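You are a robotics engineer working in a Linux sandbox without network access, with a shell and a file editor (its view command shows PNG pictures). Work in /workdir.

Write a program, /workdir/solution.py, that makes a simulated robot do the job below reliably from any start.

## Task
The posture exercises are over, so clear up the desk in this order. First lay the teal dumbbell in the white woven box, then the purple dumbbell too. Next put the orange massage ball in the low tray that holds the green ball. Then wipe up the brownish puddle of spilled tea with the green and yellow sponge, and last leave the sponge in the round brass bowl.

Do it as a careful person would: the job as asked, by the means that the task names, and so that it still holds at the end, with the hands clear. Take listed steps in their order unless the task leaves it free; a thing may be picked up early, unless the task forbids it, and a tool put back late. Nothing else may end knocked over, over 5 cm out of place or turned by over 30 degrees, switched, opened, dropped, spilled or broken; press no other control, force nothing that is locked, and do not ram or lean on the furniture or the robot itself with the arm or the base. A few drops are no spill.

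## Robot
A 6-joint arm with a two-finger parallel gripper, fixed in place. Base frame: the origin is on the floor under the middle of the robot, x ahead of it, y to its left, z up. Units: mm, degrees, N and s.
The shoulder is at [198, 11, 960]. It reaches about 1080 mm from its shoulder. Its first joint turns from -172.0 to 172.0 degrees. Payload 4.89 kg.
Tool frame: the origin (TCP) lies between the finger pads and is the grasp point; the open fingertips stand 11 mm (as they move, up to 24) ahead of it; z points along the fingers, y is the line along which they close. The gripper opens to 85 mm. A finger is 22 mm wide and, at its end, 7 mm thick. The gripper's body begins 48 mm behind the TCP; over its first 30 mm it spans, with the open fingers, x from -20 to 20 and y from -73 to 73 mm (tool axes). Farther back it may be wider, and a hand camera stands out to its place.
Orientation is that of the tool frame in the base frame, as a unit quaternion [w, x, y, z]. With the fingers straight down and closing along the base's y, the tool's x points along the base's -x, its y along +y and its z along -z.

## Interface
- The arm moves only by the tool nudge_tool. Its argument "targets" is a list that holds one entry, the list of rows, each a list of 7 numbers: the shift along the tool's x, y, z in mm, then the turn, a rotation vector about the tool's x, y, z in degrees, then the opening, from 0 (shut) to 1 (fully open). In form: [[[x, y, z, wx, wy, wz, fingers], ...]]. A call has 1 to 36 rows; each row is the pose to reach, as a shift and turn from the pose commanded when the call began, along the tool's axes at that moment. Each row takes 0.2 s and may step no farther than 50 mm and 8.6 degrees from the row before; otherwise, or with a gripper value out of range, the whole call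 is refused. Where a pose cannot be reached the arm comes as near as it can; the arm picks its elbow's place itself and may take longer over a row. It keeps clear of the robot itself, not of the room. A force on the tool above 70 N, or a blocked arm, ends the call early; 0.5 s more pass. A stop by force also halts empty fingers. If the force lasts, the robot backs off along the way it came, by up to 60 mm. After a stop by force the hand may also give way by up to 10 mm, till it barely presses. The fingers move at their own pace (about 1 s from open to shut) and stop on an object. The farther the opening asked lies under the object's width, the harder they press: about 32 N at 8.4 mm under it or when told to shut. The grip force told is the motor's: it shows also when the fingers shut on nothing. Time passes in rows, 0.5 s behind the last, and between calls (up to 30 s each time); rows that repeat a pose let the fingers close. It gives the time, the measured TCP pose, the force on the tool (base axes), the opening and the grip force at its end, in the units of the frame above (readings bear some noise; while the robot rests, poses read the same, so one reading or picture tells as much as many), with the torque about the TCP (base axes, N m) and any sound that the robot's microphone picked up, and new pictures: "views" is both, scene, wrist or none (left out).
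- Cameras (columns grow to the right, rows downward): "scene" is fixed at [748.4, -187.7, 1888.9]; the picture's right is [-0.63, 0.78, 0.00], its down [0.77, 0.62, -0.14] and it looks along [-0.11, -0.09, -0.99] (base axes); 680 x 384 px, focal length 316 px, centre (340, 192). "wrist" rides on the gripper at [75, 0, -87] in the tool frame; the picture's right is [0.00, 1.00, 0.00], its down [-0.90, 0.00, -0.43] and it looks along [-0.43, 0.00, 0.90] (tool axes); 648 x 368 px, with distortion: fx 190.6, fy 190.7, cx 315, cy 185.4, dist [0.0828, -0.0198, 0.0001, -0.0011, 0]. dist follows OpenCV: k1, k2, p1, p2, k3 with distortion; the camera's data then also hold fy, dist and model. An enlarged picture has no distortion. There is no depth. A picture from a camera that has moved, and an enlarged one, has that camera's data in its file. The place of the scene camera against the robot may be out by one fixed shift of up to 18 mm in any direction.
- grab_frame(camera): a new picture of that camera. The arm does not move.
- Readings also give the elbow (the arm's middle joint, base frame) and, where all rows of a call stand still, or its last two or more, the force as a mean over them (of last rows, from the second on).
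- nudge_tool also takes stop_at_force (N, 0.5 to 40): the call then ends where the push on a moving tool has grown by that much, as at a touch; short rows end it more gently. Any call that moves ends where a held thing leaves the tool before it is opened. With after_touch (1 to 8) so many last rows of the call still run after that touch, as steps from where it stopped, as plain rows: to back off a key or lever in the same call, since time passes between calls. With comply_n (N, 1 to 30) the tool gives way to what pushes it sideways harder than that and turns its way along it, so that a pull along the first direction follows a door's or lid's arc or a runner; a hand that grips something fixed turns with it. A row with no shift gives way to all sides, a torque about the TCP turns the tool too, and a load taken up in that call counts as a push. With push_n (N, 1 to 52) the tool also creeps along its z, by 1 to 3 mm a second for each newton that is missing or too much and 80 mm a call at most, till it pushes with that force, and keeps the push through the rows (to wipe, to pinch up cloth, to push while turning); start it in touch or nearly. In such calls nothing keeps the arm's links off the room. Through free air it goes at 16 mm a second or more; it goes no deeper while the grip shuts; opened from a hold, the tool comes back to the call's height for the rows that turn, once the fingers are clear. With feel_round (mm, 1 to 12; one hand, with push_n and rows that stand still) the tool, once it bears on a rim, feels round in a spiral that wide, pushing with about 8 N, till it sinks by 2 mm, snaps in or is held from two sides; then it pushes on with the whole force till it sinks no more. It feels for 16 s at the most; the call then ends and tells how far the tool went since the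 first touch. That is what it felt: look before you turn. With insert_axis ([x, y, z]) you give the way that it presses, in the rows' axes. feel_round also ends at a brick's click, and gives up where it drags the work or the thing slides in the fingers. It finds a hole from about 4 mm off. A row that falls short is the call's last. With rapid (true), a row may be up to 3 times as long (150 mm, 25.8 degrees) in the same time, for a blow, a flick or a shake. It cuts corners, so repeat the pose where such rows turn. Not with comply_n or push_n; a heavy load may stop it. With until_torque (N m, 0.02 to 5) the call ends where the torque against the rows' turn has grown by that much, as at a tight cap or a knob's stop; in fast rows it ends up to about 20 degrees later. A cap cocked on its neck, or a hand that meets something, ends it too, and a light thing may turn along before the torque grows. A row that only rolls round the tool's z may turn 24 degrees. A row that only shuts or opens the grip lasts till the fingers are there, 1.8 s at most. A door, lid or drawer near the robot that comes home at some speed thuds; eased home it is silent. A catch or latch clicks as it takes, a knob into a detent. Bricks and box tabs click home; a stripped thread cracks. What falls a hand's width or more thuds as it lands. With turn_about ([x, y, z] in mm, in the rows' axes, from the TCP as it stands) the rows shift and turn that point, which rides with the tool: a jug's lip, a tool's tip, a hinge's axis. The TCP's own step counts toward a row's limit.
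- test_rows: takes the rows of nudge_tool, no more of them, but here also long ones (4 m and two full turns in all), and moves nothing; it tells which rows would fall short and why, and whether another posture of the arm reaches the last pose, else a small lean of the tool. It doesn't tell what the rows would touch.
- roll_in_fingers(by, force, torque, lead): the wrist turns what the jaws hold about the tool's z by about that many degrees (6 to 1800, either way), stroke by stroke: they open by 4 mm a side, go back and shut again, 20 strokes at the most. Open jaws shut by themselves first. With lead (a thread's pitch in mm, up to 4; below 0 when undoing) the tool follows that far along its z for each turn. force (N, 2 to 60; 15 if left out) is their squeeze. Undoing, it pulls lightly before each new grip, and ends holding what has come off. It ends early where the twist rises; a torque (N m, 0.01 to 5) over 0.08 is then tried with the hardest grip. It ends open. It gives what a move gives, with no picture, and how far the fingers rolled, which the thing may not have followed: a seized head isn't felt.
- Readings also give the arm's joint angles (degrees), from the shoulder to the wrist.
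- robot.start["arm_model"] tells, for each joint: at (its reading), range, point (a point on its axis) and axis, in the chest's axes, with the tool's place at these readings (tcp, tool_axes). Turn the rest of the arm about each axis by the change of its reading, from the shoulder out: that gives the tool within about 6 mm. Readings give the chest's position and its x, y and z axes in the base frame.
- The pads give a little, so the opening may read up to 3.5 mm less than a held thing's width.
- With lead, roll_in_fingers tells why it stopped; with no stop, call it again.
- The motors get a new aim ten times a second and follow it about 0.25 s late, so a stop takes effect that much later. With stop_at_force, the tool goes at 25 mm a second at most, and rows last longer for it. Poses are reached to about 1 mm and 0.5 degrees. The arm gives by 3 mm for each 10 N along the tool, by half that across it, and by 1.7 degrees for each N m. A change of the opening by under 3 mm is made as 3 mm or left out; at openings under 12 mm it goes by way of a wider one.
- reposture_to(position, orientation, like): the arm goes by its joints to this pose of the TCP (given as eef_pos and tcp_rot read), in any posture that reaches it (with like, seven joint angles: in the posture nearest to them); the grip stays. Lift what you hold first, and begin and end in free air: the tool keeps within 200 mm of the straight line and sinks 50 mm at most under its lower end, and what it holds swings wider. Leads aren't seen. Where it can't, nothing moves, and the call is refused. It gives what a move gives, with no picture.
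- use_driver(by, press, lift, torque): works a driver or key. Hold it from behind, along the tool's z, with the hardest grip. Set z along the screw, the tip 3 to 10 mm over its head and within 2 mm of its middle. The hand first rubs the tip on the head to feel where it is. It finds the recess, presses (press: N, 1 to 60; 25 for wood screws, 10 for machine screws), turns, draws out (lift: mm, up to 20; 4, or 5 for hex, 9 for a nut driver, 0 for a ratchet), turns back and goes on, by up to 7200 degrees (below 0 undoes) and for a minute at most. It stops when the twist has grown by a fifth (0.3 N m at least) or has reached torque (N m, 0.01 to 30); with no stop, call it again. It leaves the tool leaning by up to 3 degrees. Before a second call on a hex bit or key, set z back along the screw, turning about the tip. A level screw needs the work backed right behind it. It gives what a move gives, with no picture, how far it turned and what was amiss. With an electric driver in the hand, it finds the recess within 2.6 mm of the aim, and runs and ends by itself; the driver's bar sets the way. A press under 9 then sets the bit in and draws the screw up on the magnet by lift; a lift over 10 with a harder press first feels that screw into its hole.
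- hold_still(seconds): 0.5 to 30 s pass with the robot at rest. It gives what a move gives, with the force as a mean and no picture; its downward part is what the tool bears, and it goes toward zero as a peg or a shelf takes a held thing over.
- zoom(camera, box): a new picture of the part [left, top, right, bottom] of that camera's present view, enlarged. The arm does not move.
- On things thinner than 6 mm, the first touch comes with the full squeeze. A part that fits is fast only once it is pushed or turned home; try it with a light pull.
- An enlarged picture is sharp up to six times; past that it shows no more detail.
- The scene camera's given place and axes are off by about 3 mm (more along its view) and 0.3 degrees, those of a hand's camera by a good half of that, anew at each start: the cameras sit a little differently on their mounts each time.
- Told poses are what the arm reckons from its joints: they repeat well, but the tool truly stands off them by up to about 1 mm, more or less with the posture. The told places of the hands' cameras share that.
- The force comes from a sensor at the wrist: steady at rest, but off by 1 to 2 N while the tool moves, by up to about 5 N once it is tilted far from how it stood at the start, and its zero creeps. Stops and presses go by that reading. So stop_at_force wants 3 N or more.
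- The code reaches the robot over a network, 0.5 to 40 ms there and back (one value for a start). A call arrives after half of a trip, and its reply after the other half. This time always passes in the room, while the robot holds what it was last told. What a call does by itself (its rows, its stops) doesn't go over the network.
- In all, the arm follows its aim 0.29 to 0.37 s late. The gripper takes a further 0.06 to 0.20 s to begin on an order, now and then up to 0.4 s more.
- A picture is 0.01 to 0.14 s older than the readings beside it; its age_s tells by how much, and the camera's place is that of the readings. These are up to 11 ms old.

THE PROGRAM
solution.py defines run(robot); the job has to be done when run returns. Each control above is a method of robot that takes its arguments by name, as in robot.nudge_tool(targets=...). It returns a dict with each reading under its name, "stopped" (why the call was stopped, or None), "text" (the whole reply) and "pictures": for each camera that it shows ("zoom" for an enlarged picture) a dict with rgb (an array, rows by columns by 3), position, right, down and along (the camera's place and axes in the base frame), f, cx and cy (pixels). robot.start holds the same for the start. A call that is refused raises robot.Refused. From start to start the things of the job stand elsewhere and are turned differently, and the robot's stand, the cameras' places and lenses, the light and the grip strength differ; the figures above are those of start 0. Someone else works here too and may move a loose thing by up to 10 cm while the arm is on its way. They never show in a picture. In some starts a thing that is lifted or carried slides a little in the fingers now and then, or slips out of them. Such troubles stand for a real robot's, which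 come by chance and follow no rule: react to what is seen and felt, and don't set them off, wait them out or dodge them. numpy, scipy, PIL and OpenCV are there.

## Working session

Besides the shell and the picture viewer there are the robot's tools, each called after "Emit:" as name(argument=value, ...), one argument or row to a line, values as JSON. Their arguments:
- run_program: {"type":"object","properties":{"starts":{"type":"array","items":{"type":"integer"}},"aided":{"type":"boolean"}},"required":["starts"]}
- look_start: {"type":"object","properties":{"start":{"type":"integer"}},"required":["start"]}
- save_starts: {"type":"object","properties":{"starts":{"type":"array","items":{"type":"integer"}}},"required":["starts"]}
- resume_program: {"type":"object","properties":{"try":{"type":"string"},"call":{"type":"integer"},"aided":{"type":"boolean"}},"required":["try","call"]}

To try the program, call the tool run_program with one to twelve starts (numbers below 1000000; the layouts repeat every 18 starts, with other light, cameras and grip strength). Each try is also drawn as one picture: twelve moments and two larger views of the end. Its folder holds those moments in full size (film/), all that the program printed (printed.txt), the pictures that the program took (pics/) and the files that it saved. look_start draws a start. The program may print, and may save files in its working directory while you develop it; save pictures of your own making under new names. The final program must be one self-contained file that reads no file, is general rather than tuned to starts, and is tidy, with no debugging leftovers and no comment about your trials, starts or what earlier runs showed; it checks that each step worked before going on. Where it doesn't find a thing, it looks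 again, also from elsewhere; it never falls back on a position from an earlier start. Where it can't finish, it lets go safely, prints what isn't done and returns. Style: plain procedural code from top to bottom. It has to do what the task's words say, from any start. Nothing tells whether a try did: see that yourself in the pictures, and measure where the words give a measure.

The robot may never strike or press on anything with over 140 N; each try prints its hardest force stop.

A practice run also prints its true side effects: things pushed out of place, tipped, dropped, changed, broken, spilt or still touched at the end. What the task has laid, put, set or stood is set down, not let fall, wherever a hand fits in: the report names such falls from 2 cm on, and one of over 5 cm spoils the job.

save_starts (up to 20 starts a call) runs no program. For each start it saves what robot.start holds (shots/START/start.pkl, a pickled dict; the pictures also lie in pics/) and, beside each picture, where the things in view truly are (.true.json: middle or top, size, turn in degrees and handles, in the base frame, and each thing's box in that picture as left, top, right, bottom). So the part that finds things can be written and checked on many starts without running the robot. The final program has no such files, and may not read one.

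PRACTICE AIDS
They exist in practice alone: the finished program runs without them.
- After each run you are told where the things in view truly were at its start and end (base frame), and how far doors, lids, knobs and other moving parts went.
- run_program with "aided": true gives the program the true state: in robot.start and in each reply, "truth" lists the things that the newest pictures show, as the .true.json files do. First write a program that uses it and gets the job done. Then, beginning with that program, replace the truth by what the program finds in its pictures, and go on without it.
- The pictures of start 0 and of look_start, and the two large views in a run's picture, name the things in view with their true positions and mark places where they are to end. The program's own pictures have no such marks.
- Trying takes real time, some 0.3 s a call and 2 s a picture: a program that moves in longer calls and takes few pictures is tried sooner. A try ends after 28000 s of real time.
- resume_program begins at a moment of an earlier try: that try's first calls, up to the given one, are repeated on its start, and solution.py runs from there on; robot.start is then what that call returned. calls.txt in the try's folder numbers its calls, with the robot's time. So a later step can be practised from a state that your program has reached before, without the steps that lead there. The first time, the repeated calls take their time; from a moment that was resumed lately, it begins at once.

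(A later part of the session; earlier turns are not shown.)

```bash
cd /workdir; cat dev/p0_head.py dev/p1_vision.py
```

```text
"""Clear the desk: both dumbbells into the box, the ball into the tray, wipe up the tea, the sponge into the bowl.

The scene camera finds the things roughly and the hand camera measures them just before each grasp and
each set-down. Lengths are in mm and angles in degrees. A pose is a pair (position, rotation matrix).
"""
import itertools

import cv2
import numpy as np
from scipy.optimize import least_squares, minimize
from scipy.spatial.transform import Rotation

UP = np.array([0.0, 0.0, 1.0])
TOOL_DOWN = np.diag([-1.0, 1.0, -1.0])
USUAL_DESK_HEIGHT = 715.0
CLUTTER_HEIGHT = 60.0       # low things of no concern to the job reach this high over the desk
FULL_GAP = 85.0
APPROACH = 130.0            # the hand measures a thing from this far before the grasp
RELEASE_BACK_OFF = 28.0
SPONGE_SQUEEZE = 37.0       # the opening at which the sponge is held
SPONGE_SAG = 6.0            # how far the pinched sponge is pushed out of the fingers
WIPING_FORCE = 6.0
LANE_WIDTH = 60.0
HOPELESS = 150.0            # a plan that costs more would run into something

# Loose things: size along their own x, y and z, colours (hue from, hue to, least saturation), the width that
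# the fingers grip, and how far the middle lies above what the thing rests on.
LOOSE = {
    "teal dumbbell": dict(shape="dumbbell", size=(187, 74, 65), colours=[(158, 194, 0.22), (165, 188, 0.17)],
                          width=29, rest=32.5),
    "purple dumbbell": dict(shape="dumbbell", size=(168, 58, 52), colours=[(252, 296, 0.19), (236, 253, 0.3)],
                            width=29, rest=26),
    "orange ball": dict(shape="ball", size=(63, 63, 63), colours=[(6, 29, 0.42), (8, 22, 0.36)], width=61, rest=31.5),
    "green ball": dict(shape="ball", size=(63, 63, 63), colours=[(90, 145, 0.22)], width=61, rest=31.5),
    "sponge": dict(shape="sponge", size=(90, 60, 32), colours=[(90, 150, 0.22), (108, 140, 0.13), (43, 91, 0.3)],
                   width=60, rest=16),
}
HANDLE_LENGTH = 98.0

# Containers: half length, half width and corner radius of the rim's middle line, the wall's thickness, and
# the heights over the desk of the rim and of the level on which a thing comes to rest.
CONTAINERS = {
    "box": dict(half=(145, 115), corner=24, wall=10, rim=135, floor=8.5, least_match=0.45),
    "tray": dict(half=(87.3, 52.3), corner=7, wall=5.5, rim=29, floor=6, least_match=0.5),
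    "bowl": dict(half=(81, 81), corner=81, wall=2, rim=65, floor=16, least_match=0.45),
}
CHANCE_MATCH = 0.25         # a line that is no rim may look this much like one


# ---------------------------------------------------------------- geometry

def turn(axis, degrees):
    """Rotation matrix (or matrices) about a base axis, given by its letter."""
    return spin(np.multiply.outer(degrees, np.eye(3)["xyz".index(axis)]))


def spin(vector):
    """Rotation matrix (or matrices) of a rotation vector."""
    return Rotation.from_rotvec(vector, degrees=True).as_matrix()


def spin_of(matrix):
    return Rotation.from_matrix(matrix).as_rotvec(degrees=True)


def unit(vector):
    return vector / np.maximum(np.linalg.norm(vector, axis=-1, keepdims=True), 1e-9)


def heading(matrix):
    """Direction of a frame's x axis, seen from above."""
    return np.degrees(np.arctan2(matrix[..., 1, 0], matrix[..., 0, 0]))


def ring(x, radius, corners):
    angles = np.arange(corners) * 2 * np.pi / corners
    return np.column_stack([np.full(corners, float(x)), radius * np.cos(angles), radius * np.sin(angles)])


def rounded_rectangle(half, corner, spacing):
    """Evenly spaced points on the outline of a rectangle with round corners."""
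    angles = np.radians(np.concatenate([np.linspace(90 * k, 90 * k + 90, 16) for k in range(4)]))
    centres = np.repeat([[1, 1], [-1, 1], [-1, -1], [1, -1]], 16, axis=0) * (np.array(half) - corner)
    line = centres + corner * np.column_stack([np.cos(angles), np.sin(angles)])
    line = np.vstack([line, line[:1]])
    run = np.concatenate([[0], np.cumsum(np.linalg.norm(np.diff(line, axis=0), axis=1))])
    stations = np.linspace(0, run[-1], int(run[-1] / spacing), endpoint=False)
    return np.column_stack([np.interp(stations, run, line[:, k]) for k in range(2)])


def convex_parts(name):
    """A loose thing as a list of convex parts, each given by points in the thing's own frame."""
    length, width, height = LOOSE[name]["size"]
    shape = LOOSE[name]["shape"]
    if shape == "dumbbell":
        radius = (width / 2 + height / 3 ** 0.5) / 2
        inner, outer = HANDLE_LENGTH / 2, length / 2
        head = np.vstack([ring(inner, radius - 3, 6), ring(inner + 3, radius, 6),
                          ring(outer - 3, radius, 6), ring(outer, radius - 3, 6)])
        handle = np.vstack([ring(x, LOOSE[name]["width"] / 2, 16) for x in (-inner - 10, inner + 10)])
        return [head, -head, handle]
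    if shape == "ball":
        return [np.vstack([ring(length / 2 * np.sin(a), length / 2 * np.cos(a), 24)
                           for a in np.radians(np.arange(-84, 85, 12))])]
    edge = rounded_rectangle((length / 2, width / 2), 6, 4)
    return [np.vstack([np.column_stack([edge, np.full(len(edge), z)]) for z in (-height / 2, height / 2)])]


def fingertip_reach(gap):
    """How far the fingertips stand ahead of the TCP at this opening."""
    return np.sqrt(57.0 ** 2 - (gap / 2 - 6) ** 2) - 32.7


def hand_parts(gap):
    """The hand as groups of spheres (x, y, z, radius) in the tool frame: both fingers first, then the rest."""
    tip, pad = fingertip_reach(gap), gap / 2
    finger = [(x, pad + 3.5, tip - 3.5, 3.5) for x in (-7.5, 0, 7.5)]
    finger += [(x, pad + 6.3, tip - back, 6.5) for x in (-5, 5) for back in (13, 24, 35)]
    knuckle, root = np.array([pad + 24.5, tip - 49]), np.array([62, -58 - 0.32 * gap])
    link = [(x, *(knuckle + (root - knuckle) * k / 4), 7) for x in (-8, 8) for k in range(5)]
    link += [(x, y, z, 8) for x in (-12, 12) for y, z in ((pad + 8, tip - 45), (13, -75))]
    finger, link, mirror = np.array(finger), np.array(link), np.array([1, -1, 1, 1])
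    palm = np.array([(0, y, z, 20) for y in (-21, 0, 21) for z in (-66, -86)], float)
    rear = np.array([(0, 0, -125, 40), (0, 0, -155, 40), (0, 0, -190, 42), (0, 0, -242, 62),
                     (-38, 0, -96, 21), (80, 0, -99, 22), (55, 0, -113, 10)], float)
    return [finger, finger * mirror, link, link * mirror, palm, rear]


# ---------------------------------------------------------------- pictures

def project(view, points):
    offset = points - view["position"]
    depth = np.maximum(offset @ view["along"], 2.0)
    return np.stack([view["cx"] + view["f"] * (offset @ view["right"]) / depth,
                     view["cy"] + view["f"] * (offset @ view["down"]) / depth], axis=-1)


def back_project(view, pixels, height):
    """Where the rays through these pixels meet the level plane at this height."""
    rays = (view["along"] + np.outer((pixels[:, 0] - view["cx"]) / view["f"], view["right"])
            + np.outer((pixels[:, 1] - view["cy"]) / view["f"], view["down"]))
    return view["position"] + rays * ((height - view["position"][2]) / np.minimum(rays[:, 2], -0.05))[:, None]


def outlines(view, parts, pose):
    """The outline in the picture of each convex part."""
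    projected = [project(view, pose[0] + part @ pose[1].T) for part in parts]
    return [pixels[cv2.convexHull(pixels.astype(np.float32), returnPoints=False)[:, 0]] for pixels in projected]


def silhouette(view, parts, pose, margin=0):
    mask = np.zeros(view["seen"].shape, np.uint8)
    for outline in outlines(view, parts, pose):
        cv2.fillConvexPoly(mask, np.round(np.clip(outline, -3000, 3000) * 8).astype(np.int32), 1, shift=3)
    return grow(mask, margin)


def grow(mask, pixels):
    kernel = cv2.getStructuringElement(cv2.MORPH_ELLIPSE, (2 * pixels + 1, 2 * pixels + 1))
    return cv2.dilate(mask.astype(np.uint8), kernel) > 0


def prepare(picture):
    """A view: the picture without distortion, in colours measured against the pale desk."""
    view = {key: np.array(picture[key], float) for key in ("position", "right", "down", "along")}
    view.update(f=picture["f"], cx=picture["cx"] - 0.5, cy=picture["cy"] - 0.5)
    rgb = picture["rgb"].astype(np.float32) / 255
    seen = np.ones(rgb.shape[:2], np.float32)
    if picture.get("dist") is not None:
        lens = np.array([[view["f"], 0, view["cx"]], [0, picture.get("fy", view["f"]), view["cy"]], [0, 0, 1]])
        plain = np.array([[view["f"], 0, view["cx"]], [0, view["f"], view["cy"]], [0, 0, 1]])
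        rgb, seen = (cv2.undistort(layer, lens, np.array(picture["dist"], float), None, plain) for layer in (rgb, seen))
    rgb = cv2.GaussianBlur(rgb, (0, 0), 0.7)
    brightest = rgb.max(axis=2)
    pale = (rgb.min(axis=2) > 0.75 * brightest) & (brightest >= np.percentile(brightest, 65))
    white = np.median(rgb[pale], axis=0) if pale.any() else np.ones(3, np.float32)
    view["rgb"] = rgb / np.maximum(white, 0.05)
    view["hsv"] = cv2.cvtColor(view["rgb"], cv2.COLOR_RGB2HSV)
    view["seen"] = ~grow(np.pad(seen < 0.99, 1, constant_values=True), 2)[1:-1, 1:-1]
    return view


def hide_hand(view, tool, gap):
    """Mark the pixels that the hand covers as unseen."""
    steps = np.vstack([np.eye(3), -np.eye(3)])
    parts = [(group[:, None, :3] + group[:, None, 3:] * steps).reshape(-1, 3) for group in hand_parts(gap)[:-1]]
    hand = silhouette(view, parts, tool, 5)
    black = (view["hsv"][..., 1] < 0.2) & (view["hsv"][..., 2] < 0.4)
    view["seen"] = view["seen"] & ~hand & ~grow(black & grow(hand, 20), 2)


def hue_mask(hsv, low, high, saturation, value=0.07):
    return (hsv[..., 0] > low) & (hsv[..., 0] < high) & (hsv[..., 1] > saturation) & (hsv[..., 2] > value)


def colour_mask(view, name):
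    mask = np.any([hue_mask(view["hsv"], *colour) for colour in LOOSE[name]["colours"]], axis=0)
    return cv2.morphologyEx(mask.astype(np.uint8), cv2.MORPH_OPEN, np.ones((3, 3), np.uint8)) > 0


def top_view(view, layer, centre, height, half, cell):
    """A layer of the view as seen from straight above on a level plane; also what is seen, and the cells' places."""
    ticks = np.arange(-half, half + cell, cell)
    places = np.stack(np.meshgrid(centre[0] + ticks, centre[1] + ticks), axis=-1)
    pixels = project(view, np.dstack([places, np.full(places.shape[:2], height)])).astype(np.float32)
    pixels_per_cell = cell * view["f"] / max(view["position"][2] - height, 50)
    if pixels_per_cell > 1.5:
        layer = cv2.GaussianBlur(layer, (0, 0), 0.35 * pixels_per_cell)
    seen = cv2.remap(view["seen"].astype(np.float32), pixels, None, cv2.INTER_LINEAR) > 0.99
    return cv2.remap(layer, pixels, None, cv2.INTER_LINEAR), seen, places


# ---------------------------------------------------------------- finding loose things

def fit_outline(view, parts, mask, pose, slack, axes=None):
    """Shift and turn a pose till the thing's outline lies on the mask's edge.

    slack tells how far it may be expected to go along and about each of the axes (its own if none are given);
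    0 holds it.
    """
    axes = pose[1] if axes is None else axes
    edge = mask & grow(~mask, 1) & ~grow(~view["seen"], 1)
    pixels = np.argwhere(edge)[:, ::-1].astype(float)
    pixels = pixels[::max(1, len(pixels) // 250)]
    if len(pixels) < 12:
        return pose
    slack = np.array(slack, float)
    free = slack > 0
    pixel_size = max((pose[0] - view["position"]) @ view["along"], 50) / view["f"]

    def moved(values):
        change = np.zeros(6)
        change[free] = values
        return pose[0] + axes @ change[:3], spin(axes @ change[3:]) @ pose[1]

    def misfit(values, tolerance):
        distance = np.full(len(pixels), np.inf)
        for outline in outlines(view, parts, moved(values)):
            sides = np.roll(outline, -1, axis=0) - outline
            normals = unit(np.column_stack([sides[:, 1], -sides[:, 0]]))
            distance = np.minimum(distance, (pixels @ normals.T - (outline * normals).sum(axis=1)).max(axis=1))
        error = (distance + 0.5) / tolerance
        # An edge inside the outline may be that of something in front, so it pulls less than one outside.
        cost = np.where(error > 0, 2 * (np.sqrt(1 + error ** 2) - 1), np.log1p(error ** 2))
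        return np.concatenate([np.sign(error) * np.sqrt(cost), values / slack[free]])

    values = np.zeros(free.sum())
    for tolerance in (max(2.5, 6 / pixel_size), max(1.0, 1 / pixel_size)):
        values = least_squares(misfit, values, args=(tolerance,), max_nfev=25, xtol=1e-3, ftol=1e-4).x
    return moved(values)


def agreement(view, parts, mask, pose):
    """How well a pose's silhouette and the mask agree (0 to 1), and the share of the silhouette that is seen."""
    shape = silhouette(view, parts, pose)
    whole = sum(cv2.contourArea(outline.astype(np.float32)) for outline in outlines(view, parts, pose))
    union = ((shape | mask) & view["seen"]).sum()
    return (shape & mask & view["seen"]).sum() / max(union, 1), (shape & view["seen"]).sum() / max(whole, 1)


def find_loose(view, name, level, near=None, radius=np.inf):
    """The best match for a loose thing that rests on about this level: its pose and quality, or None."""
    spec, parts = LOOSE[name], convex_parts(name)
    height = level + spec["rest"]
    footprint = spec["size"][0] * spec["size"][1]
    count, labels, stats, middles = cv2.connectedComponentsWithStats(
        (colour_mask(view, name) & view["seen"]).astype(np.uint8))
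    places = back_project(view, middles, height)
    pixel_size = ((places - view["position"]) @ view["along"]) / view["f"]
    areas = stats[:, cv2.CC_STAT_AREA] * pixel_size ** 2
    best = None
    for label in np.argsort(-areas):
        if label == 0 or not 0.15 * footprint < areas[label] < 6 * footprint:
            continue
        if near is not None and np.linalg.norm(places[label, :2] - near[:2]) > radius:
            continue
        members = [label]
        if spec["shape"] == "dumbbell":
            members = [k for k in range(1, count) if areas[k] > 0.03 * footprint
                       and np.linalg.norm(places[k] - places[label]) < spec["size"][0]]
        mask = np.isin(labels, members)
        points = back_project(view, np.argwhere(mask)[:, ::-1], height)
        axis = np.linalg.eigh(np.cov(points[:, :2].T))[1][:, -1]
        yaw = np.degrees(np.arctan2(axis[1], axis[0]))
        for extra in (0, 60, 120) if name == "sponge" else (0,):
            slack = (50, 50, 0, 0, 0, 0 if spec["shape"] == "ball" else 40)
            pose = fit_outline(view, parts, mask, (points.mean(axis=0), turn("z", yaw + extra)), slack)
            quality, share = agreement(view, parts, mask, pose)
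            if share > 0.4 and (best is None or quality > best["quality"]):
                best = dict(pose=pose, quality=quality, share=share, mask=mask)
    return best


def track_loose(view, name, pose, slack, axes):
    """The match for a loose thing whose pose is nearly known."""
    parts = convex_parts(name)
    count, labels = cv2.connectedComponents((colour_mask(view, name) & view["seen"]).astype(np.uint8))
    expected = silhouette(view, parts, pose)
    mask = np.isin(labels, [k for k in range(1, count) if expected[labels == k].mean() > 0.3])
    matches = [dict(pose=guess, quality=agreement(view, parts, mask, guess)[0], mask=mask)
               for guess in (fit_outline(view, parts, mask, pose, slack, axes), pose)]
    return matches[0] if matches[0]["quality"] > matches[1]["quality"] - 0.02 else matches[1]


def find_aslant(view, name, level, flat):
    """A match for a dumbbell that lies on or leans against something, if that fits clearly better than flat."""
    parts, best, to_beat = convex_parts(name), flat, flat["quality"] + 0.04
    for pitch in (0, -30, 30):
        guess = (flat["pose"][0] + abs(pitch) * UP, flat["pose"][1] @ turn("y", pitch))
        position, rotation = fit_outline(view, parts, flat["mask"], guess, (40, 40, 40, 15, 25, 25))
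        quality, share = agreement(view, parts, flat["mask"], (position, rotation))
        lowest = (position + np.vstack(parts) @ rotation.T)[:, 2].min()
        if quality > to_beat and share > 0.4 and lowest > level - 10 and position[2] > flat["pose"][0][2] + 6:
            unrolled = turn("z", heading(rotation)) @ turn("y", -np.degrees(np.arcsin(rotation[2, 0])))
            best, to_beat = dict(flat, pose=(position, unrolled), quality=quality, share=share), quality
    return best


# ---------------------------------------------------------------- finding containers

def blur_seen(layer, seen, sigma):
    weight = seen.astype(np.float32)
    return cv2.GaussianBlur(layer * weight, (0, 0), sigma) / np.maximum(cv2.GaussianBlur(weight, (0, 0), sigma), 1e-3)


def rim_evidence(name, rgb, seen, cell):
    """Maps that tell a container's rim, each with how far outside the rim's middle line it is to be read."""
    wall = CONTAINERS[name]["wall"]
    grey = rgb.mean(axis=2)
    if name == "bowl":
        warmth = (rgb[..., 0] - rgb[..., 2]) / np.maximum(rgb[..., 0], 0.05)
        brass = np.clip((warmth - 0.1) / 0.06, -1, 1)
        brass[hue_mask(cv2.cvtColor(rgb, cv2.COLOR_RGB2HSV), 60, 360, 0.1) | (warmth > 0.55)] = -1
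        shade = np.clip((0.72 - grey) / 0.2, -1, 1)
        return [(0.15 * brass, -3), (0.15 * brass, -9), (0.15 * brass, -20), (0.15 * shade, -3), (0.1 * shade, -8),
                (-0.15 * shade, 4), (-0.15 * brass, 4)]
    around = blur_seen(grey, seen, wall / cell)
    ridge = np.clip((blur_seen(grey, seen, 0.2 * wall / cell) - around) / (0.1 * np.maximum(around, 0.1)), -1, 1)
    coloured = cv2.cvtColor(rgb, cv2.COLOR_RGB2HSV)[..., 1] > 0.2
    return [(0.65 * np.where(coloured, -1, ridge), 0), (-0.35 * ridge, -wall)]


def find_container(view, name, desk, centre, radius, last_yaw=None, holding=None):
    """The best match for a container's rim within radius of centre: its pose, quality and the share seen.

    With last_yaw it was last seen at centre: it is taken to be little turned, and to stand there unless another
    place fits clearly better. holding is a point that must lie inside it.
    """
    spec = CONTAINERS[name]
    cell = 1.5 if name == "tray" else 2.5
    span = int(np.hypot(*spec["half"]) / cell) + 8
    rim_height = desk + spec["rim"] - 0.3 * spec["wall"]
    rgb, seen, places = top_view(view, view["rgb"], centre, rim_height, radius + (span + 8) * cell, cell)
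    layers = []
    for evidence, offset in rim_evidence(name, rgb, seen, cell):
        line = rounded_rectangle(np.add(spec["half"], offset), max(spec["corner"] + offset, 1), 3)
        layers.append((((evidence - (0 if layers else CHANCE_MATCH)) * seen).astype(np.float32), line))

    def likeness(middle, yaw):
        if last_yaw is None:
            return 0
        turned = 0 if name == "bowl" else (yaw - last_yaw + 90) % 180 - 90
        return 0.08 * np.exp(-(((middle - centre[:2]) / 14) ** 2).sum(axis=-1) - (turned / 4) ** 2)

    middles = places[span:-span, span:-span]
    allowed = np.linalg.norm(middles - centre[:2], axis=2) <= radius
    best = (-np.inf, None)
    yaws = np.arange(0, 180, 3.0) if last_yaw is None else last_yaw + np.arange(-24, 25, 3.0)
    for yaw in (0,) if name == "bowl" else yaws:
        axes = turn("z", yaw)[:2, :2]
        score = likeness(middles, yaw)
        for evidence, line in layers:
            template = np.zeros((2 * span + 1, 2 * span + 1), np.float32)
            np.add.at(template, tuple(np.round(line @ axes.T / cell + span).astype(int).T[::-1]), 1 / len(line))
            score = score + cv2.matchTemplate(evidence, template, cv2.TM_CCORR)
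        fits = allowed
        if holding is not None:
            fits = fits & (np.abs((holding[:2] - middles) @ axes) < np.subtract(spec["half"], 18)).all(axis=2)
        score = np.where(fits, score, -np.inf)
        cell_index = np.unravel_index(score.argmax(), score.shape)
        if score[cell_index] > best[0]:
            best = (score[cell_index], np.append(middles[cell_index], yaw))
    if best[1] is None:
        return None

    def mean_along(layer, line, guess):
        cells = ((guess[:2] + line @ turn("z", guess[2])[:2, :2].T - places[0, 0]) / cell).astype(np.float32)
        return float(cv2.remap(layer, cells[None], None, cv2.INTER_LINEAR).mean())

    def share(guess):
        return mean_along(seen.astype(np.float32), layers[0][1], guess)

    def quality(guess):
        return CHANCE_MATCH + sum(mean_along(*layer, guess) for layer in layers) / max(share(guess), 0.35)

    guesses = [best[1]] if last_yaw is None else [best[1], np.append(centre[:2], last_yaw)]
    fits = [minimize(lambda guess: -quality(guess) - likeness(guess[:2], guess[2]), first, method="Nelder-Mead",
                     options=dict(initial_simplex=first + 1.5 * np.eye(4, 3, -1), xatol=0.1)) for first in guesses]
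    fit = min(fits, key=lambda result: result.fun).x
    return dict(pose=(np.append(fit[:2], desk), turn("z", fit[2])), quality=quality(fit), share=share(fit))


# ---------------------------------------------------------------- finding the tea

def bare_desk(hsv):
    return (hsv[..., 1] < 0.13) & (hsv[..., 2] > 0.55)


def tan_patches(view, desk, centre, half, cell):
    """Each tan patch on the desk's plane: its cells' places, and how unlike tea it looks (0 is just like tea)."""
    rgb, seen, places = top_view(view, view["rgb"], centre, desk, half, cell)
    hsv = cv2.cvtColor(rgb, cv2.COLOR_RGB2HSV)
    count, labels, stats, _ = cv2.connectedComponentsWithStats((hue_mask(hsv, 25, 60, 0.13, 0.45) & seen).astype(np.uint8))
    pale, patches = bare_desk(hsv), []
    for label in range(1, count):
        if not 6 < stats[label, cv2.CC_STAT_AREA] * cell ** 2 < 40000:
            continue
        patch = labels == label
        core = ~grow(~patch, round(5 / cell))
        hue, saturation, value = hsv[core if core.any() else patch].T
        surround = grow(patch, round(15 / cell)) & ~grow(patch, round(5 / cell)) & seen
        pale_share = pale[surround].sum() / max(surround.sum(), 1)
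        signs = [(np.median(hue) - 42) / 5, (np.median(saturation) - 0.27) / 0.07, value.std() / 0.05,
                 (1 - pale_share) / 0.15, max(0.7 - core.sum() / patch.sum(), 0) / 0.15]
        patches.append(dict(points=places[patch], area=patch.sum() * cell ** 2, pale_share=pale_share,
                            oddness=np.linalg.norm(signs)))
    return patches


def find_puddle(view, desk, centre, half):
    """The places that the puddle covers, or None."""
    patches = [patch for patch in tan_patches(view, desk, centre, half, 2.5)
               if patch["area"] > 800 and patch["oddness"] < 2.8]
    return min(patches, key=lambda patch: patch["oddness"])["points"] if patches else None


def desk_edges(view, desk, centre):
    """The edges of the desk's corner near centre, each as an outward normal and a distance along it."""
    cell = 2.5
    grey, seen, places = top_view(view, view["rgb"].mean(axis=2), centre, desk, 280, cell)
    grey = cv2.GaussianBlur(grey, (0, 0), 1.0)
    inside = ~grow(~seen, 4) & (np.linalg.norm(places - centre[:2], axis=2) < 280)
    slope = np.stack(np.gradient(grey)[::-1], axis=-1)[inside]
    candidates = []
    for normal in turn("z", np.arange(0, 360, 2))[:, :2, 0]:
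        station = np.round((places[inside] - centre[:2]) @ normal / cell).astype(int)
        darkening = np.tanh(-slope @ normal / 0.05)
        length = np.bincount(station[station > 8], darkening[station > 8]) * cell
        candidates.append((length.max(), normal, centre[:2] @ normal + cell * length.argmax()))
    corner = max(zip(candidates, candidates[45:] + candidates[:45]), key=lambda pair: pair[0][0] + pair[1][0])
    return [(normal, distance) for length, normal, distance in corner if length > 150]


def room_to_edge(edges, points):
    """How far points lie inside the desk's edges."""
    rooms = [distance - points[..., :2] @ normal for normal, distance in edges]
    return np.min(rooms + [np.full(points.shape[:-1], 500.0)], axis=0)
```

```bash
cd /workdir; cat dev/p2_plan.py dev/p3_move.py
```

```text
# ---------------------------------------------------------------- reach and clearance

def arm_geometry(start):
    """The lengths that decide what the arm can reach, from the robot's model of itself."""
    model = start["arm_model"]
    points, axes = np.array(model["point"]), np.array(model["axis"])

    def link(a, b):
        offset = points[b] - points[a]
        return np.linalg.norm(offset - axes[1] * (offset @ axes[1]))

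    return dict(base=points[0] + start["chest position"], stretch=link(1, 3) + link(3, 4) - 8,
                sideways=(points[6] - points[0]) @ axes[1], wrist=abs((points[6] - points[4]) @ axes[5]),
                tool=(model["tcp"] - points[5]) @ axes[6])


def posture(job, position, rotation):
    """For tool poses: the reach to spare, and the angles of the first and the last joint."""
    arm = job["arm"]
    fingers = rotation[..., 2]
    wrist = position - arm["tool"] * fingers - arm["base"]
    radius = np.maximum(np.hypot(wrist[..., 0], wrist[..., 1]), abs(arm["sideways"]) + 1)
    first = np.arctan2(wrist[..., 1], wrist[..., 0]) - np.arcsin(arm["sideways"] / radius)
    across = np.stack([-np.sin(first), np.cos(first), 0 * first], axis=-1)
    outward = unit(np.cross(fingers, across))
    stretch = np.linalg.norm(wrist - arm["wrist"] * outward - arm["sideways"] * across, axis=-1)
    last = np.arctan2((outward * rotation[..., 1]).sum(axis=-1), -(outward * rotation[..., 0]).sum(axis=-1))
    return arm["stretch"] - stretch, np.degrees(first), np.degrees(last)


def outward_at(job, position):
    return unit((position - job["arm"]["base"]) * [1, 1, 0])


def within_reach(job, position, rotation):
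    """The position, drawn toward the robot as far as is needed to reach it."""
    for _ in range(4):
        spare = posture(job, position, rotation)[0]
        position = position + outward_at(job, position) * np.minimum(spare, 0)[..., None]
    return position


def solid_distance(*excesses):
    """Signed distance to a solid, from how far points lie beyond it in mutually square directions."""
    excess = np.stack(excesses, axis=-1)
    return np.linalg.norm(np.maximum(excess, 0), axis=-1) + np.minimum(excess.max(axis=-1), 0)


def rim_offset(name, local):
    """How far points (in a container's frame) lie outside its rim's middle line, seen from above."""
    spec = CONTAINERS[name]
    beyond = np.abs(local[..., :2]) - spec["half"] + spec["corner"]
    return solid_distance(beyond[..., 0], beyond[..., 1]) - spec["corner"]


def distance_to(name, pose, points):
    local = (points - pose[0]) @ pose[1]
    if name in CONTAINERS:
        spec = CONTAINERS[name]
        return solid_distance(np.abs(rim_offset(name, local)) - spec["wall"] / 2, local[..., 2] - spec["rim"])
    spec = LOOSE[name]
    half = np.array(spec["size"]) / 2
    if spec["shape"] == "ball":
        return np.linalg.norm(local, axis=-1) - half[0]
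    if spec["shape"] == "sponge":
        return solid_distance(*np.moveaxis(np.abs(local) - half, -1, 0))
    along, off_axis = np.abs(local[..., 0]), np.hypot(local[..., 1], local[..., 2])
    head = solid_distance(np.maximum(along - half[0], HANDLE_LENGTH / 2 - along), off_axis - half[1])
    return np.minimum(head, solid_distance(along - half[0], off_axis - spec["width"] / 2))


def body_spheres(name):
    """A loose thing's surface as spheres (x, y, z, radius) in its own frame."""
    length, width, _ = LOOSE[name]["size"]
    if LOOSE[name]["shape"] == "ball":
        return np.array([[0, 0, 0, length / 2]])
    if LOOSE[name]["shape"] == "sponge":
        points = convex_parts(name)[0][::4]
    else:
        stations = np.linspace(HANDLE_LENGTH / 2, length / 2, 3)
        points = np.vstack([ring(side * x, width / 2, 6) for x in stations for side in (-1, 1)])
    return np.column_stack([points, np.zeros(len(points))])


def placed(spheres, position, rotation):
    return position[..., None, :] + spheres[:, :3] @ np.swapaxes(rotation, -1, -2)


def clearances(job, spheres, position, rotation, ignore=()):
    """For each known thing, the least gap between it and the spheres at each of the poses."""
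    centres = placed(spheres, position, rotation)
    return [(distance_to(name, pose, centres) - spheres[:, 3]).min(axis=-1) for name, pose in job["things"].items()
            if name not in ignore and np.linalg.norm(position[..., :2] - pose[0][:2], axis=-1).min() < 400]


def crowding(gaps):
    """A cost that grows as gaps get narrow, and steeply once they close."""
    return sum((np.maximum(14 - gap, 0) / 3) ** 2 + 10 * np.maximum(3 - gap, 0) for gap in gaps)


def hand_cost(job, gap, position, rotation, floor, ignore=()):
    """Crowding of the hand by the things, by the floor under it and by low clutter; endless out of reach."""
    parts = hand_parts(gap)
    spheres = np.vstack(parts)
    heights = placed(spheres, position, rotation)[..., 2] - spheres[:, 3]
    gaps = clearances(job, spheres, position, rotation, ignore)
    gaps.append(2 * (heights.min(axis=-1) - floor))
    gaps.append(heights[..., -len(parts[-1]):].min(axis=-1) - job["desk"] - 30)
    spare, _, last = posture(job, position, rotation)
    return crowding(gaps) + np.where((spare < 0) | (np.abs(last) > 165), np.inf, 0)


def container_of(job, position):
    for name in CONTAINERS:
        if name in job["things"]:
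            centre, rotation = job["things"][name]
            if rim_offset(name, (position - centre) @ rotation) < -8:
                return name
    return None


def level_at(job, position):
    container = container_of(job, position)
    return job["desk"] + (CONTAINERS[container]["floor"] if container else 0)


def lean_of(rotation):
    return np.degrees(np.arccos(np.clip(-rotation[..., 2, 2], -1, 1)))


def detour(job, position, rotation):
    """A small cost for the way from the present pose."""
    here = tool_pose(job)
    alike = (np.einsum("...ij,ij->...", rotation, here[1]) - 1) / 2
    away = np.linalg.norm(position[..., :2] - here[0][:2], axis=-1)
    return 0.003 * np.degrees(np.arccos(np.clip(alike, -1, 1))) + 0.01 * np.minimum(away, 100)


# ---------------------------------------------------------------- planning

def release_gap(name):
    return {"dumbbell": 46, "ball": 72, "sponge": 72}[LOOSE[name]["shape"]]


def closed_gap(name):
    return SPONGE_SQUEEZE if name == "sponge" else LOOSE[name]["width"]


def hover_lift(container):
    """How far above its resting place a thing hovers before it is lowered."""
    spec = CONTAINERS[container]
    return max(spec["rim"] - spec["floor"] + 28, 95)


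def resting_spots(job, name, container):
    """Poses in which a thing could be laid in a container, and their costs; some lean outward to gain reach."""
    centre, axes = job["things"][container]
    shape = LOOSE[name]["shape"]
    yaws, leans = np.arange(0, 360, 15), (0, 8, 16, 24, 32, 40)
    if container == "box":
        offsets, leans = itertools.product(np.arange(-70, 71, 10), np.arange(-48, 49, 8)), (0, 8, 16)
    elif container == "tray":
        offsets = itertools.product(np.arange(-48, 49, 4), (-8, 0, 8))
    else:
        offsets = itertools.product((-14, -7, 0, 7, 14), repeat=2)
    grid = np.array([(*offset, yaw, lean) for offset in offsets for yaw in yaws for lean in leans], float)
    position = centre + grid[:, :2] @ axes[:, :2].T
    tilt = np.cross(outward_at(job, position), UP) * grid[:, 3:]
    rotation = spin(tilt) @ axes @ turn("z", grid[:, 2])
    spheres = body_spheres(name)
    lowest = (placed(spheres, 0 * position, rotation)[..., 2] - spheres[:, 3]).min(axis=1)
    position[:, 2] = job["desk"] + CONTAINERS[container]["floor"] - lowest
    cost = grid[:, 3] * {"dumbbell": 0.6, "ball": 0.2, "sponge": 0.3}[shape]
    cost = cost + crowding(clearances(job, spheres, position, rotation, ignore=[name]))
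    if container == "bowl":
        cost = cost + 0.01 * (grid[:, :2] ** 2).sum(axis=1)
    if shape == "dumbbell" and not any(container_of(job, job["things"][other][0]) == container
                                       for other in LOOSE if other != name and other in job["things"]):
        # The first dumbbell lies square and to one side, to leave room for the second.
        aside = np.abs(((position - centre) * rotation[:, :, 1]).sum(axis=1))
        cost = cost + 0.3 * np.maximum(50 - aside, 0) + np.where(grid[:, 2] % 90 == 0, 0, 20)
    keep = np.flatnonzero(cost < cost.min() + 30)
    return position[keep], rotation[keep], cost[keep]


def set_down_choices(name, spots, grasp):
    """Tool poses that bring a thing to the spots, and their costs; grasp is the tool's pose in the thing's frame."""
    rolls = [0]
    slant = np.degrees(np.arctan(grasp[1][2, 1] / grasp[1][1, 1])) if LOOSE[name]["shape"] == "dumbbell" else 0
    if abs(slant) > 14:
        # A dumbbell that was taken from the side may come down on an edge, so that the hand leans less.
        rolls += [-slant / 2, -slant]
    choices = [(spots[0] + spots[1] @ turn("x", roll) @ grasp[0], spots[1] @ turn("x", roll) @ grasp[1],
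                spots[2] + 0.12 * abs(roll)) for roll in rolls]
    return [np.concatenate(column) for column in zip(*choices)]


def plan_set_down(job, name, container, spots, grasp, inertia=1):
    """The cost and the best tool pose for laying down a thing. More inertia keeps it nearer to the present pose."""
    position, rotation, cost = set_down_choices(name, spots, grasp)
    lift = hover_lift(container)
    spare, _, last = posture(job, position, rotation)
    spare = np.minimum(spare, posture(job, position + lift * UP, rotation)[0])
    lean = lean_of(rotation)
    cost += 0.002 * np.abs(last) + 0.05 * np.maximum(15 - spare, 0) + inertia * detour(job, position, rotation)
    if container == "box":
        cost += 0.25 * np.maximum(lean - 15, 0)
    usable = np.flatnonzero((spare > 0) & (np.abs(last) < 165) & (lean < (38 if container == "box" else 46)))
    best = (np.inf, None)
    floor = job["desk"] + CONTAINERS[container]["floor"]
    usable = usable[np.argsort(cost[usable])]
    for batch in np.split(usable, np.arange(100, len(usable), 100)):
        if not len(batch) or cost[batch[0]] >= best[0]:
            break
        here, axes = position[batch], rotation[batch]
        back = here - RELEASE_BACK_OFF * axes[..., 2]
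        stages = [(closed_gap(name), here), (closed_gap(name), here + 40 * UP), (release_gap(name), here),
                  (release_gap(name), back), (release_gap(name), back + 45 * UP)]
        total = cost[batch] + np.max([hand_cost(job, gap, at, axes, floor, [name]) for gap, at in stages], axis=0)
        if total.min() < best[0]:
            best = (total.min(), (here[total.argmin()], axes[total.argmin()]))
    return best


def grasp_choices(name):
    """Tool poses in the thing's own frame, each with the opening to come with and a cost."""
    shape = LOOSE[name]["shape"]
    steps = (0, -10, 10, -20, 20, -28, 28, -35, 35)
    options = {"dumbbell": ((0, 180), steps, steps, (6, 10, 13), (46, 58)),
               "ball": (range(0, 360, 15), (0, -15, 15, -30, 30), (0, -15, 15, -30, 30), (4, 8), (85,)),
               "sponge": ((0, 180), steps, (0,), (0,), (85, 74))}[shape]
    yaw, pitch, roll, back, gap = np.array(list(itertools.product(*options)), float).T
    rotation = turn("z", yaw) @ turn("x", roll) @ turn("y", pitch) @ TOOL_DOWN
    position = -back[:, None] * rotation[..., 2]
    if shape == "sponge":
        # Only its upper part is pinched, so that the fingertips stay off the desk while wiping.
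        pinch = 4 + 6 * np.abs(np.sin(np.radians(pitch)))
        position = pinch[:, None] * UP - (fingertip_reach(SPONGE_SQUEEZE) - 8) * rotation[..., 2]
    cost = 0.05 * np.abs(pitch) + 0.06 * np.abs(roll) + 0.2 * (back - back.min()) + 0.02 * (gap.max() - gap)
    return position, rotation, gap, cost


def plan_grasp(job, name, container, inertia=1):
    """The grasp that has room both here and in the container: the tool's pose and the opening, or None."""
    centre, axes = job["things"][name]
    local_position, local_rotation, gaps, cost = grasp_choices(name)
    position, rotation = centre + local_position @ axes.T, axes @ local_rotation
    floor = level_at(job, centre)
    for gap in np.unique(gaps):
        pick = gaps == gap
        here, tool = position[pick], rotation[pick]
        stages = [hand_cost(job, gap, here - back * tool[..., 2], tool, floor) for back in (0, 20, 45, 75, APPROACH)]
        stages += [hand_cost(job, closed_gap(name), here + rise * UP, tool, floor, [name]) for rise in (0, 30, 60)]
        cost[pick] += np.max(stages, axis=0)
    cost += 0.002 * np.abs(posture(job, position, rotation)[2])
    cost += inertia * detour(job, position - APPROACH * rotation[..., 2], rotation)
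    spots = None if LOOSE[name]["shape"] == "ball" else resting_spots(job, name, container)
    least = 0 if spots is None else spots[2].min()
    best = (np.inf, None)
    for index in np.argsort(cost)[:150]:
        if cost[index] + least >= best[0] or cost[index] > HOPELESS:
            break
        total = cost[index]
        if spots is not None:
            grasp = (local_position[index], local_rotation[index])
            total += min(plan_set_down(job, name, container, spots, grasp)[0], HOPELESS)
        if total < best[0]:
            best = (total, ((position[index], rotation[index]), gaps[index]))
    return best[1]


def plan_strokes(job, wet, last_direction):
    """Side-by-side strokes over the wet places: the sponge's rotation, the direction, and the strokes' ends."""
    grasp = job["grasp"]
    spheres = body_spheres("sponge")
    best = (np.inf, None)
    for direction, side in itertools.product(range(0, 360, 15), (-90, 90)):
        axes = turn("z", direction)
        along, across = (wet @ axes[:2, :2]).T
        lanes = max(1, int(np.ceil(np.ptp(across) / LANE_WIDTH)))
        strokes = []
        for middle in across.min() + np.ptp(across) * (np.arange(lanes) + 0.5) / lanes:
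            covered = along[np.abs(across - middle) < 50]
            if len(covered):
                strokes.append([axes @ [end, middle, job["desk"] + LOOSE["sponge"]["rest"]]
                                for end in (covered.min() - 22, covered.max() + 20)])
        strokes = np.array(strokes)
        path = np.concatenate([np.linspace(*stroke, 6) for stroke in strokes])
        rotation = np.broadcast_to(turn("z", direction + side), (len(path), 3, 3))
        tool = (path + rotation @ grasp[0], rotation @ grasp[1])
        cost = (hand_cost(job, SPONGE_SQUEEZE, *tool, job["desk"] - 20, ["sponge"])
                + crowding(clearances(job, spheres, path, rotation, ["sponge"])) + detour(job, *tool)).max()
        cost += 0.5 * len(strokes)
        # The sponge pushes some tea ahead of it, so a stroke must not end toward the desk's edge.
        cost += 0.2 * np.maximum(85 - room_to_edge(job["edges"], strokes[:, 1] + 15 * axes[:, 0]), 0).max()
        cost += 0.2 * np.maximum(45 - room_to_edge(job["edges"], strokes[:, 0]), 0).max()
        if last_direction is not None:
            cost += 1.5 * abs(np.cos(np.radians(direction - last_direction)))
        if cost < best[0]:
            best = (cost, (rotation[0], direction, strokes))
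    return best[1]


# ---------------------------------------------------------------- moving

def tool_pose(job):
    w, x, y, z = job["reading"]["tcp_rot"]
    return np.array(job["reading"]["eef_pos"], float), Rotation.from_quat([x, y, z, w]).as_matrix()


def held_pose(job):
    position, rotation = tool_pose(job)
    axes = rotation @ job["grasp"][1].T
    return position - axes @ job["grasp"][0], axes


def grasp_of(tool, thing):
    """The tool's pose in the thing's frame."""
    return (tool[0] - thing[0]) @ thing[1], thing[1].T @ tool[1]


def grip_is_full(job):
    reading = job["reading"]
    if job["held"] == "sponge":
        return reading["gripper_force"] > 1.5 or reading["finger_gap"] > SPONGE_SQUEEZE + 4
    return abs(reading["finger_gap"] - LOOSE[job["held"]]["width"]) < 7


def send(job, rows, **options):
    """Run rows; tells whether a touch that was asked for ended them. Any other stop is a setback."""
    reading = job["reading"] = job["robot"].nudge_tool(
        targets=[[[*map(float, row), job["opening"] / FULL_GAP] for row in rows]], **options)
    touched = bool(reading["stopped"]) and "as much as was asked" in reading["stopped"]
    if reading["stopped"] and not touched:
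        raise RuntimeError(reading["stopped"])
    if job["held"] and not grip_is_full(job):
        raise RuntimeError(f"the {job['held']} is no longer between the fingers")
    return touched


def set_fingers(job, gap):
    job["opening"] = float(gap)
    send(job, np.zeros((5, 6)))


def rest(job, seconds):
    job["reading"] = job["robot"].hold_still(seconds=seconds)


def yaw_and_lean(job, pose):
    """A tool's rotation as a turn about the vertical, counted as the wrist has to wind, and a lean before it."""
    x, y, z, w = Rotation.from_matrix(pose[1] @ TOOL_DOWN).as_quat()
    _, first, last = posture(job, *pose)
    yaw = 2 * np.degrees(np.arctan2(z, w))
    yaw += 360 * np.round((first - last - yaw) / 360)
    return yaw, spin_of(turn("z", -yaw) @ pose[1] @ TOOL_DOWN)


def path_between(job, start, end, shares):
    (yaw, lean), (end_yaw, end_lean) = yaw_and_lean(job, start), yaw_and_lean(job, end)
    rotation = turn("z", yaw + (end_yaw - yaw) * shares) @ spin(lean + np.outer(shares, end_lean - lean)) @ TOOL_DOWN
    return within_reach(job, start[0] + np.outer(shares, end[0] - start[0]), rotation), rotation


def glide(job, end, step=40.0, eased=True, **options):
    """Move in a straight line, by at most step a row; tells whether a touch ended the move."""
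    start = tool_pose(job)
    position, rotation = path_between(job, start, end, np.linspace(0, 1, 41))
    fastest = max(np.linalg.norm(np.diff(position, axis=0), axis=1).max() / step,
                  np.linalg.norm(spin_of(np.swapaxes(rotation[:-1], 1, 2) @ rotation[1:]), axis=1).max() / 8)
    count = max(1, int(np.ceil(40 * fastest * (1.5 if eased else 1))))
    shares = np.arange(1, count + 1) / count
    if eased:
        shares = np.append(shares ** 2 * (3 - 2 * shares), 1)
    position, rotation = path_between(job, start, end, shares)
    turned = np.abs(yaw_and_lean(job, end)[0] - yaw_and_lean(job, start)[0])
    for batch in np.array_split(np.arange(len(shares)), max(-(-len(shares) // 36), 3 if turned > 150 else 1)):
        rows = np.hstack([(position[batch] - start[0]) @ start[1], spin_of(start[1].T @ rotation[batch])])
        if send(job, rows, **options):
            return True
        start = position[batch[-1]], rotation[batch[-1]]
    return False


def shift(job, offset, step=25.0, **options):
    position, rotation = tool_pose(job)
    return glide(job, (position + offset, rotation), step, **options)


def is_at(job, pose, distance, angle):
    position, rotation = tool_pose(job)
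    return np.linalg.norm(pose[0] - position) < distance and np.linalg.norm(spin_of(rotation.T @ pose[1])) < angle


def travel(job, end):
    """Go to a pose in free air: up, across at the lowest height that clears everything, and down."""
    start = tool_pose(job)
    spheres = np.vstack(hand_parts(max(job["opening"], job["reading"]["finger_gap"])))
    if job["held"]:
        load = body_spheres(job["held"])
        spheres = np.vstack([spheres, np.column_stack([(load[:, :3] - job["grasp"][0]) @ job["grasp"][1], load[:, 3]])])

    def room_along(a, b):
        position, rotation = path_between(job, a, b, np.linspace(0, 1, 40))
        over_clutter = placed(spheres, position, rotation)[..., 2] - spheres[:, 3] - job["desk"] - CLUTTER_HEIGHT
        return min(np.min(gap) for gap in clearances(job, spheres, position, rotation, [job["held"]]) + [over_clutter])

    wanted = min(20, room_along(end, end) - 3)
    if not is_at(job, end, 25, 10) and room_along(start, end) < wanted:
        for height in max(start[0][2], end[0][2]) + np.arange(0, 200, 15):
            over_start, over_end = ((np.append(pose[0][:2], height), pose[1]) for pose in (start, end))
            if room_along(over_start, over_end) >= wanted:
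                break
        for corner in (over_start, over_end):
            if not is_at(job, corner, 3, 2):
                glide(job, corner)
    if not is_at(job, end, 1.5, 0.7):
        glide(job, end)


def facing_outward(job, position):
    """The straight-down tool rotation at which the hand camera looks away from the robot."""
    return turn("z", posture(job, position, TOOL_DOWN)[1]) @ TOOL_DOWN


def park(job):
    """Bring the hand where the arm hides nothing of the desk from the scene camera."""
    position = job["arm"]["base"] + [270, -300, 90]
    travel(job, (position, facing_outward(job, position)))
```

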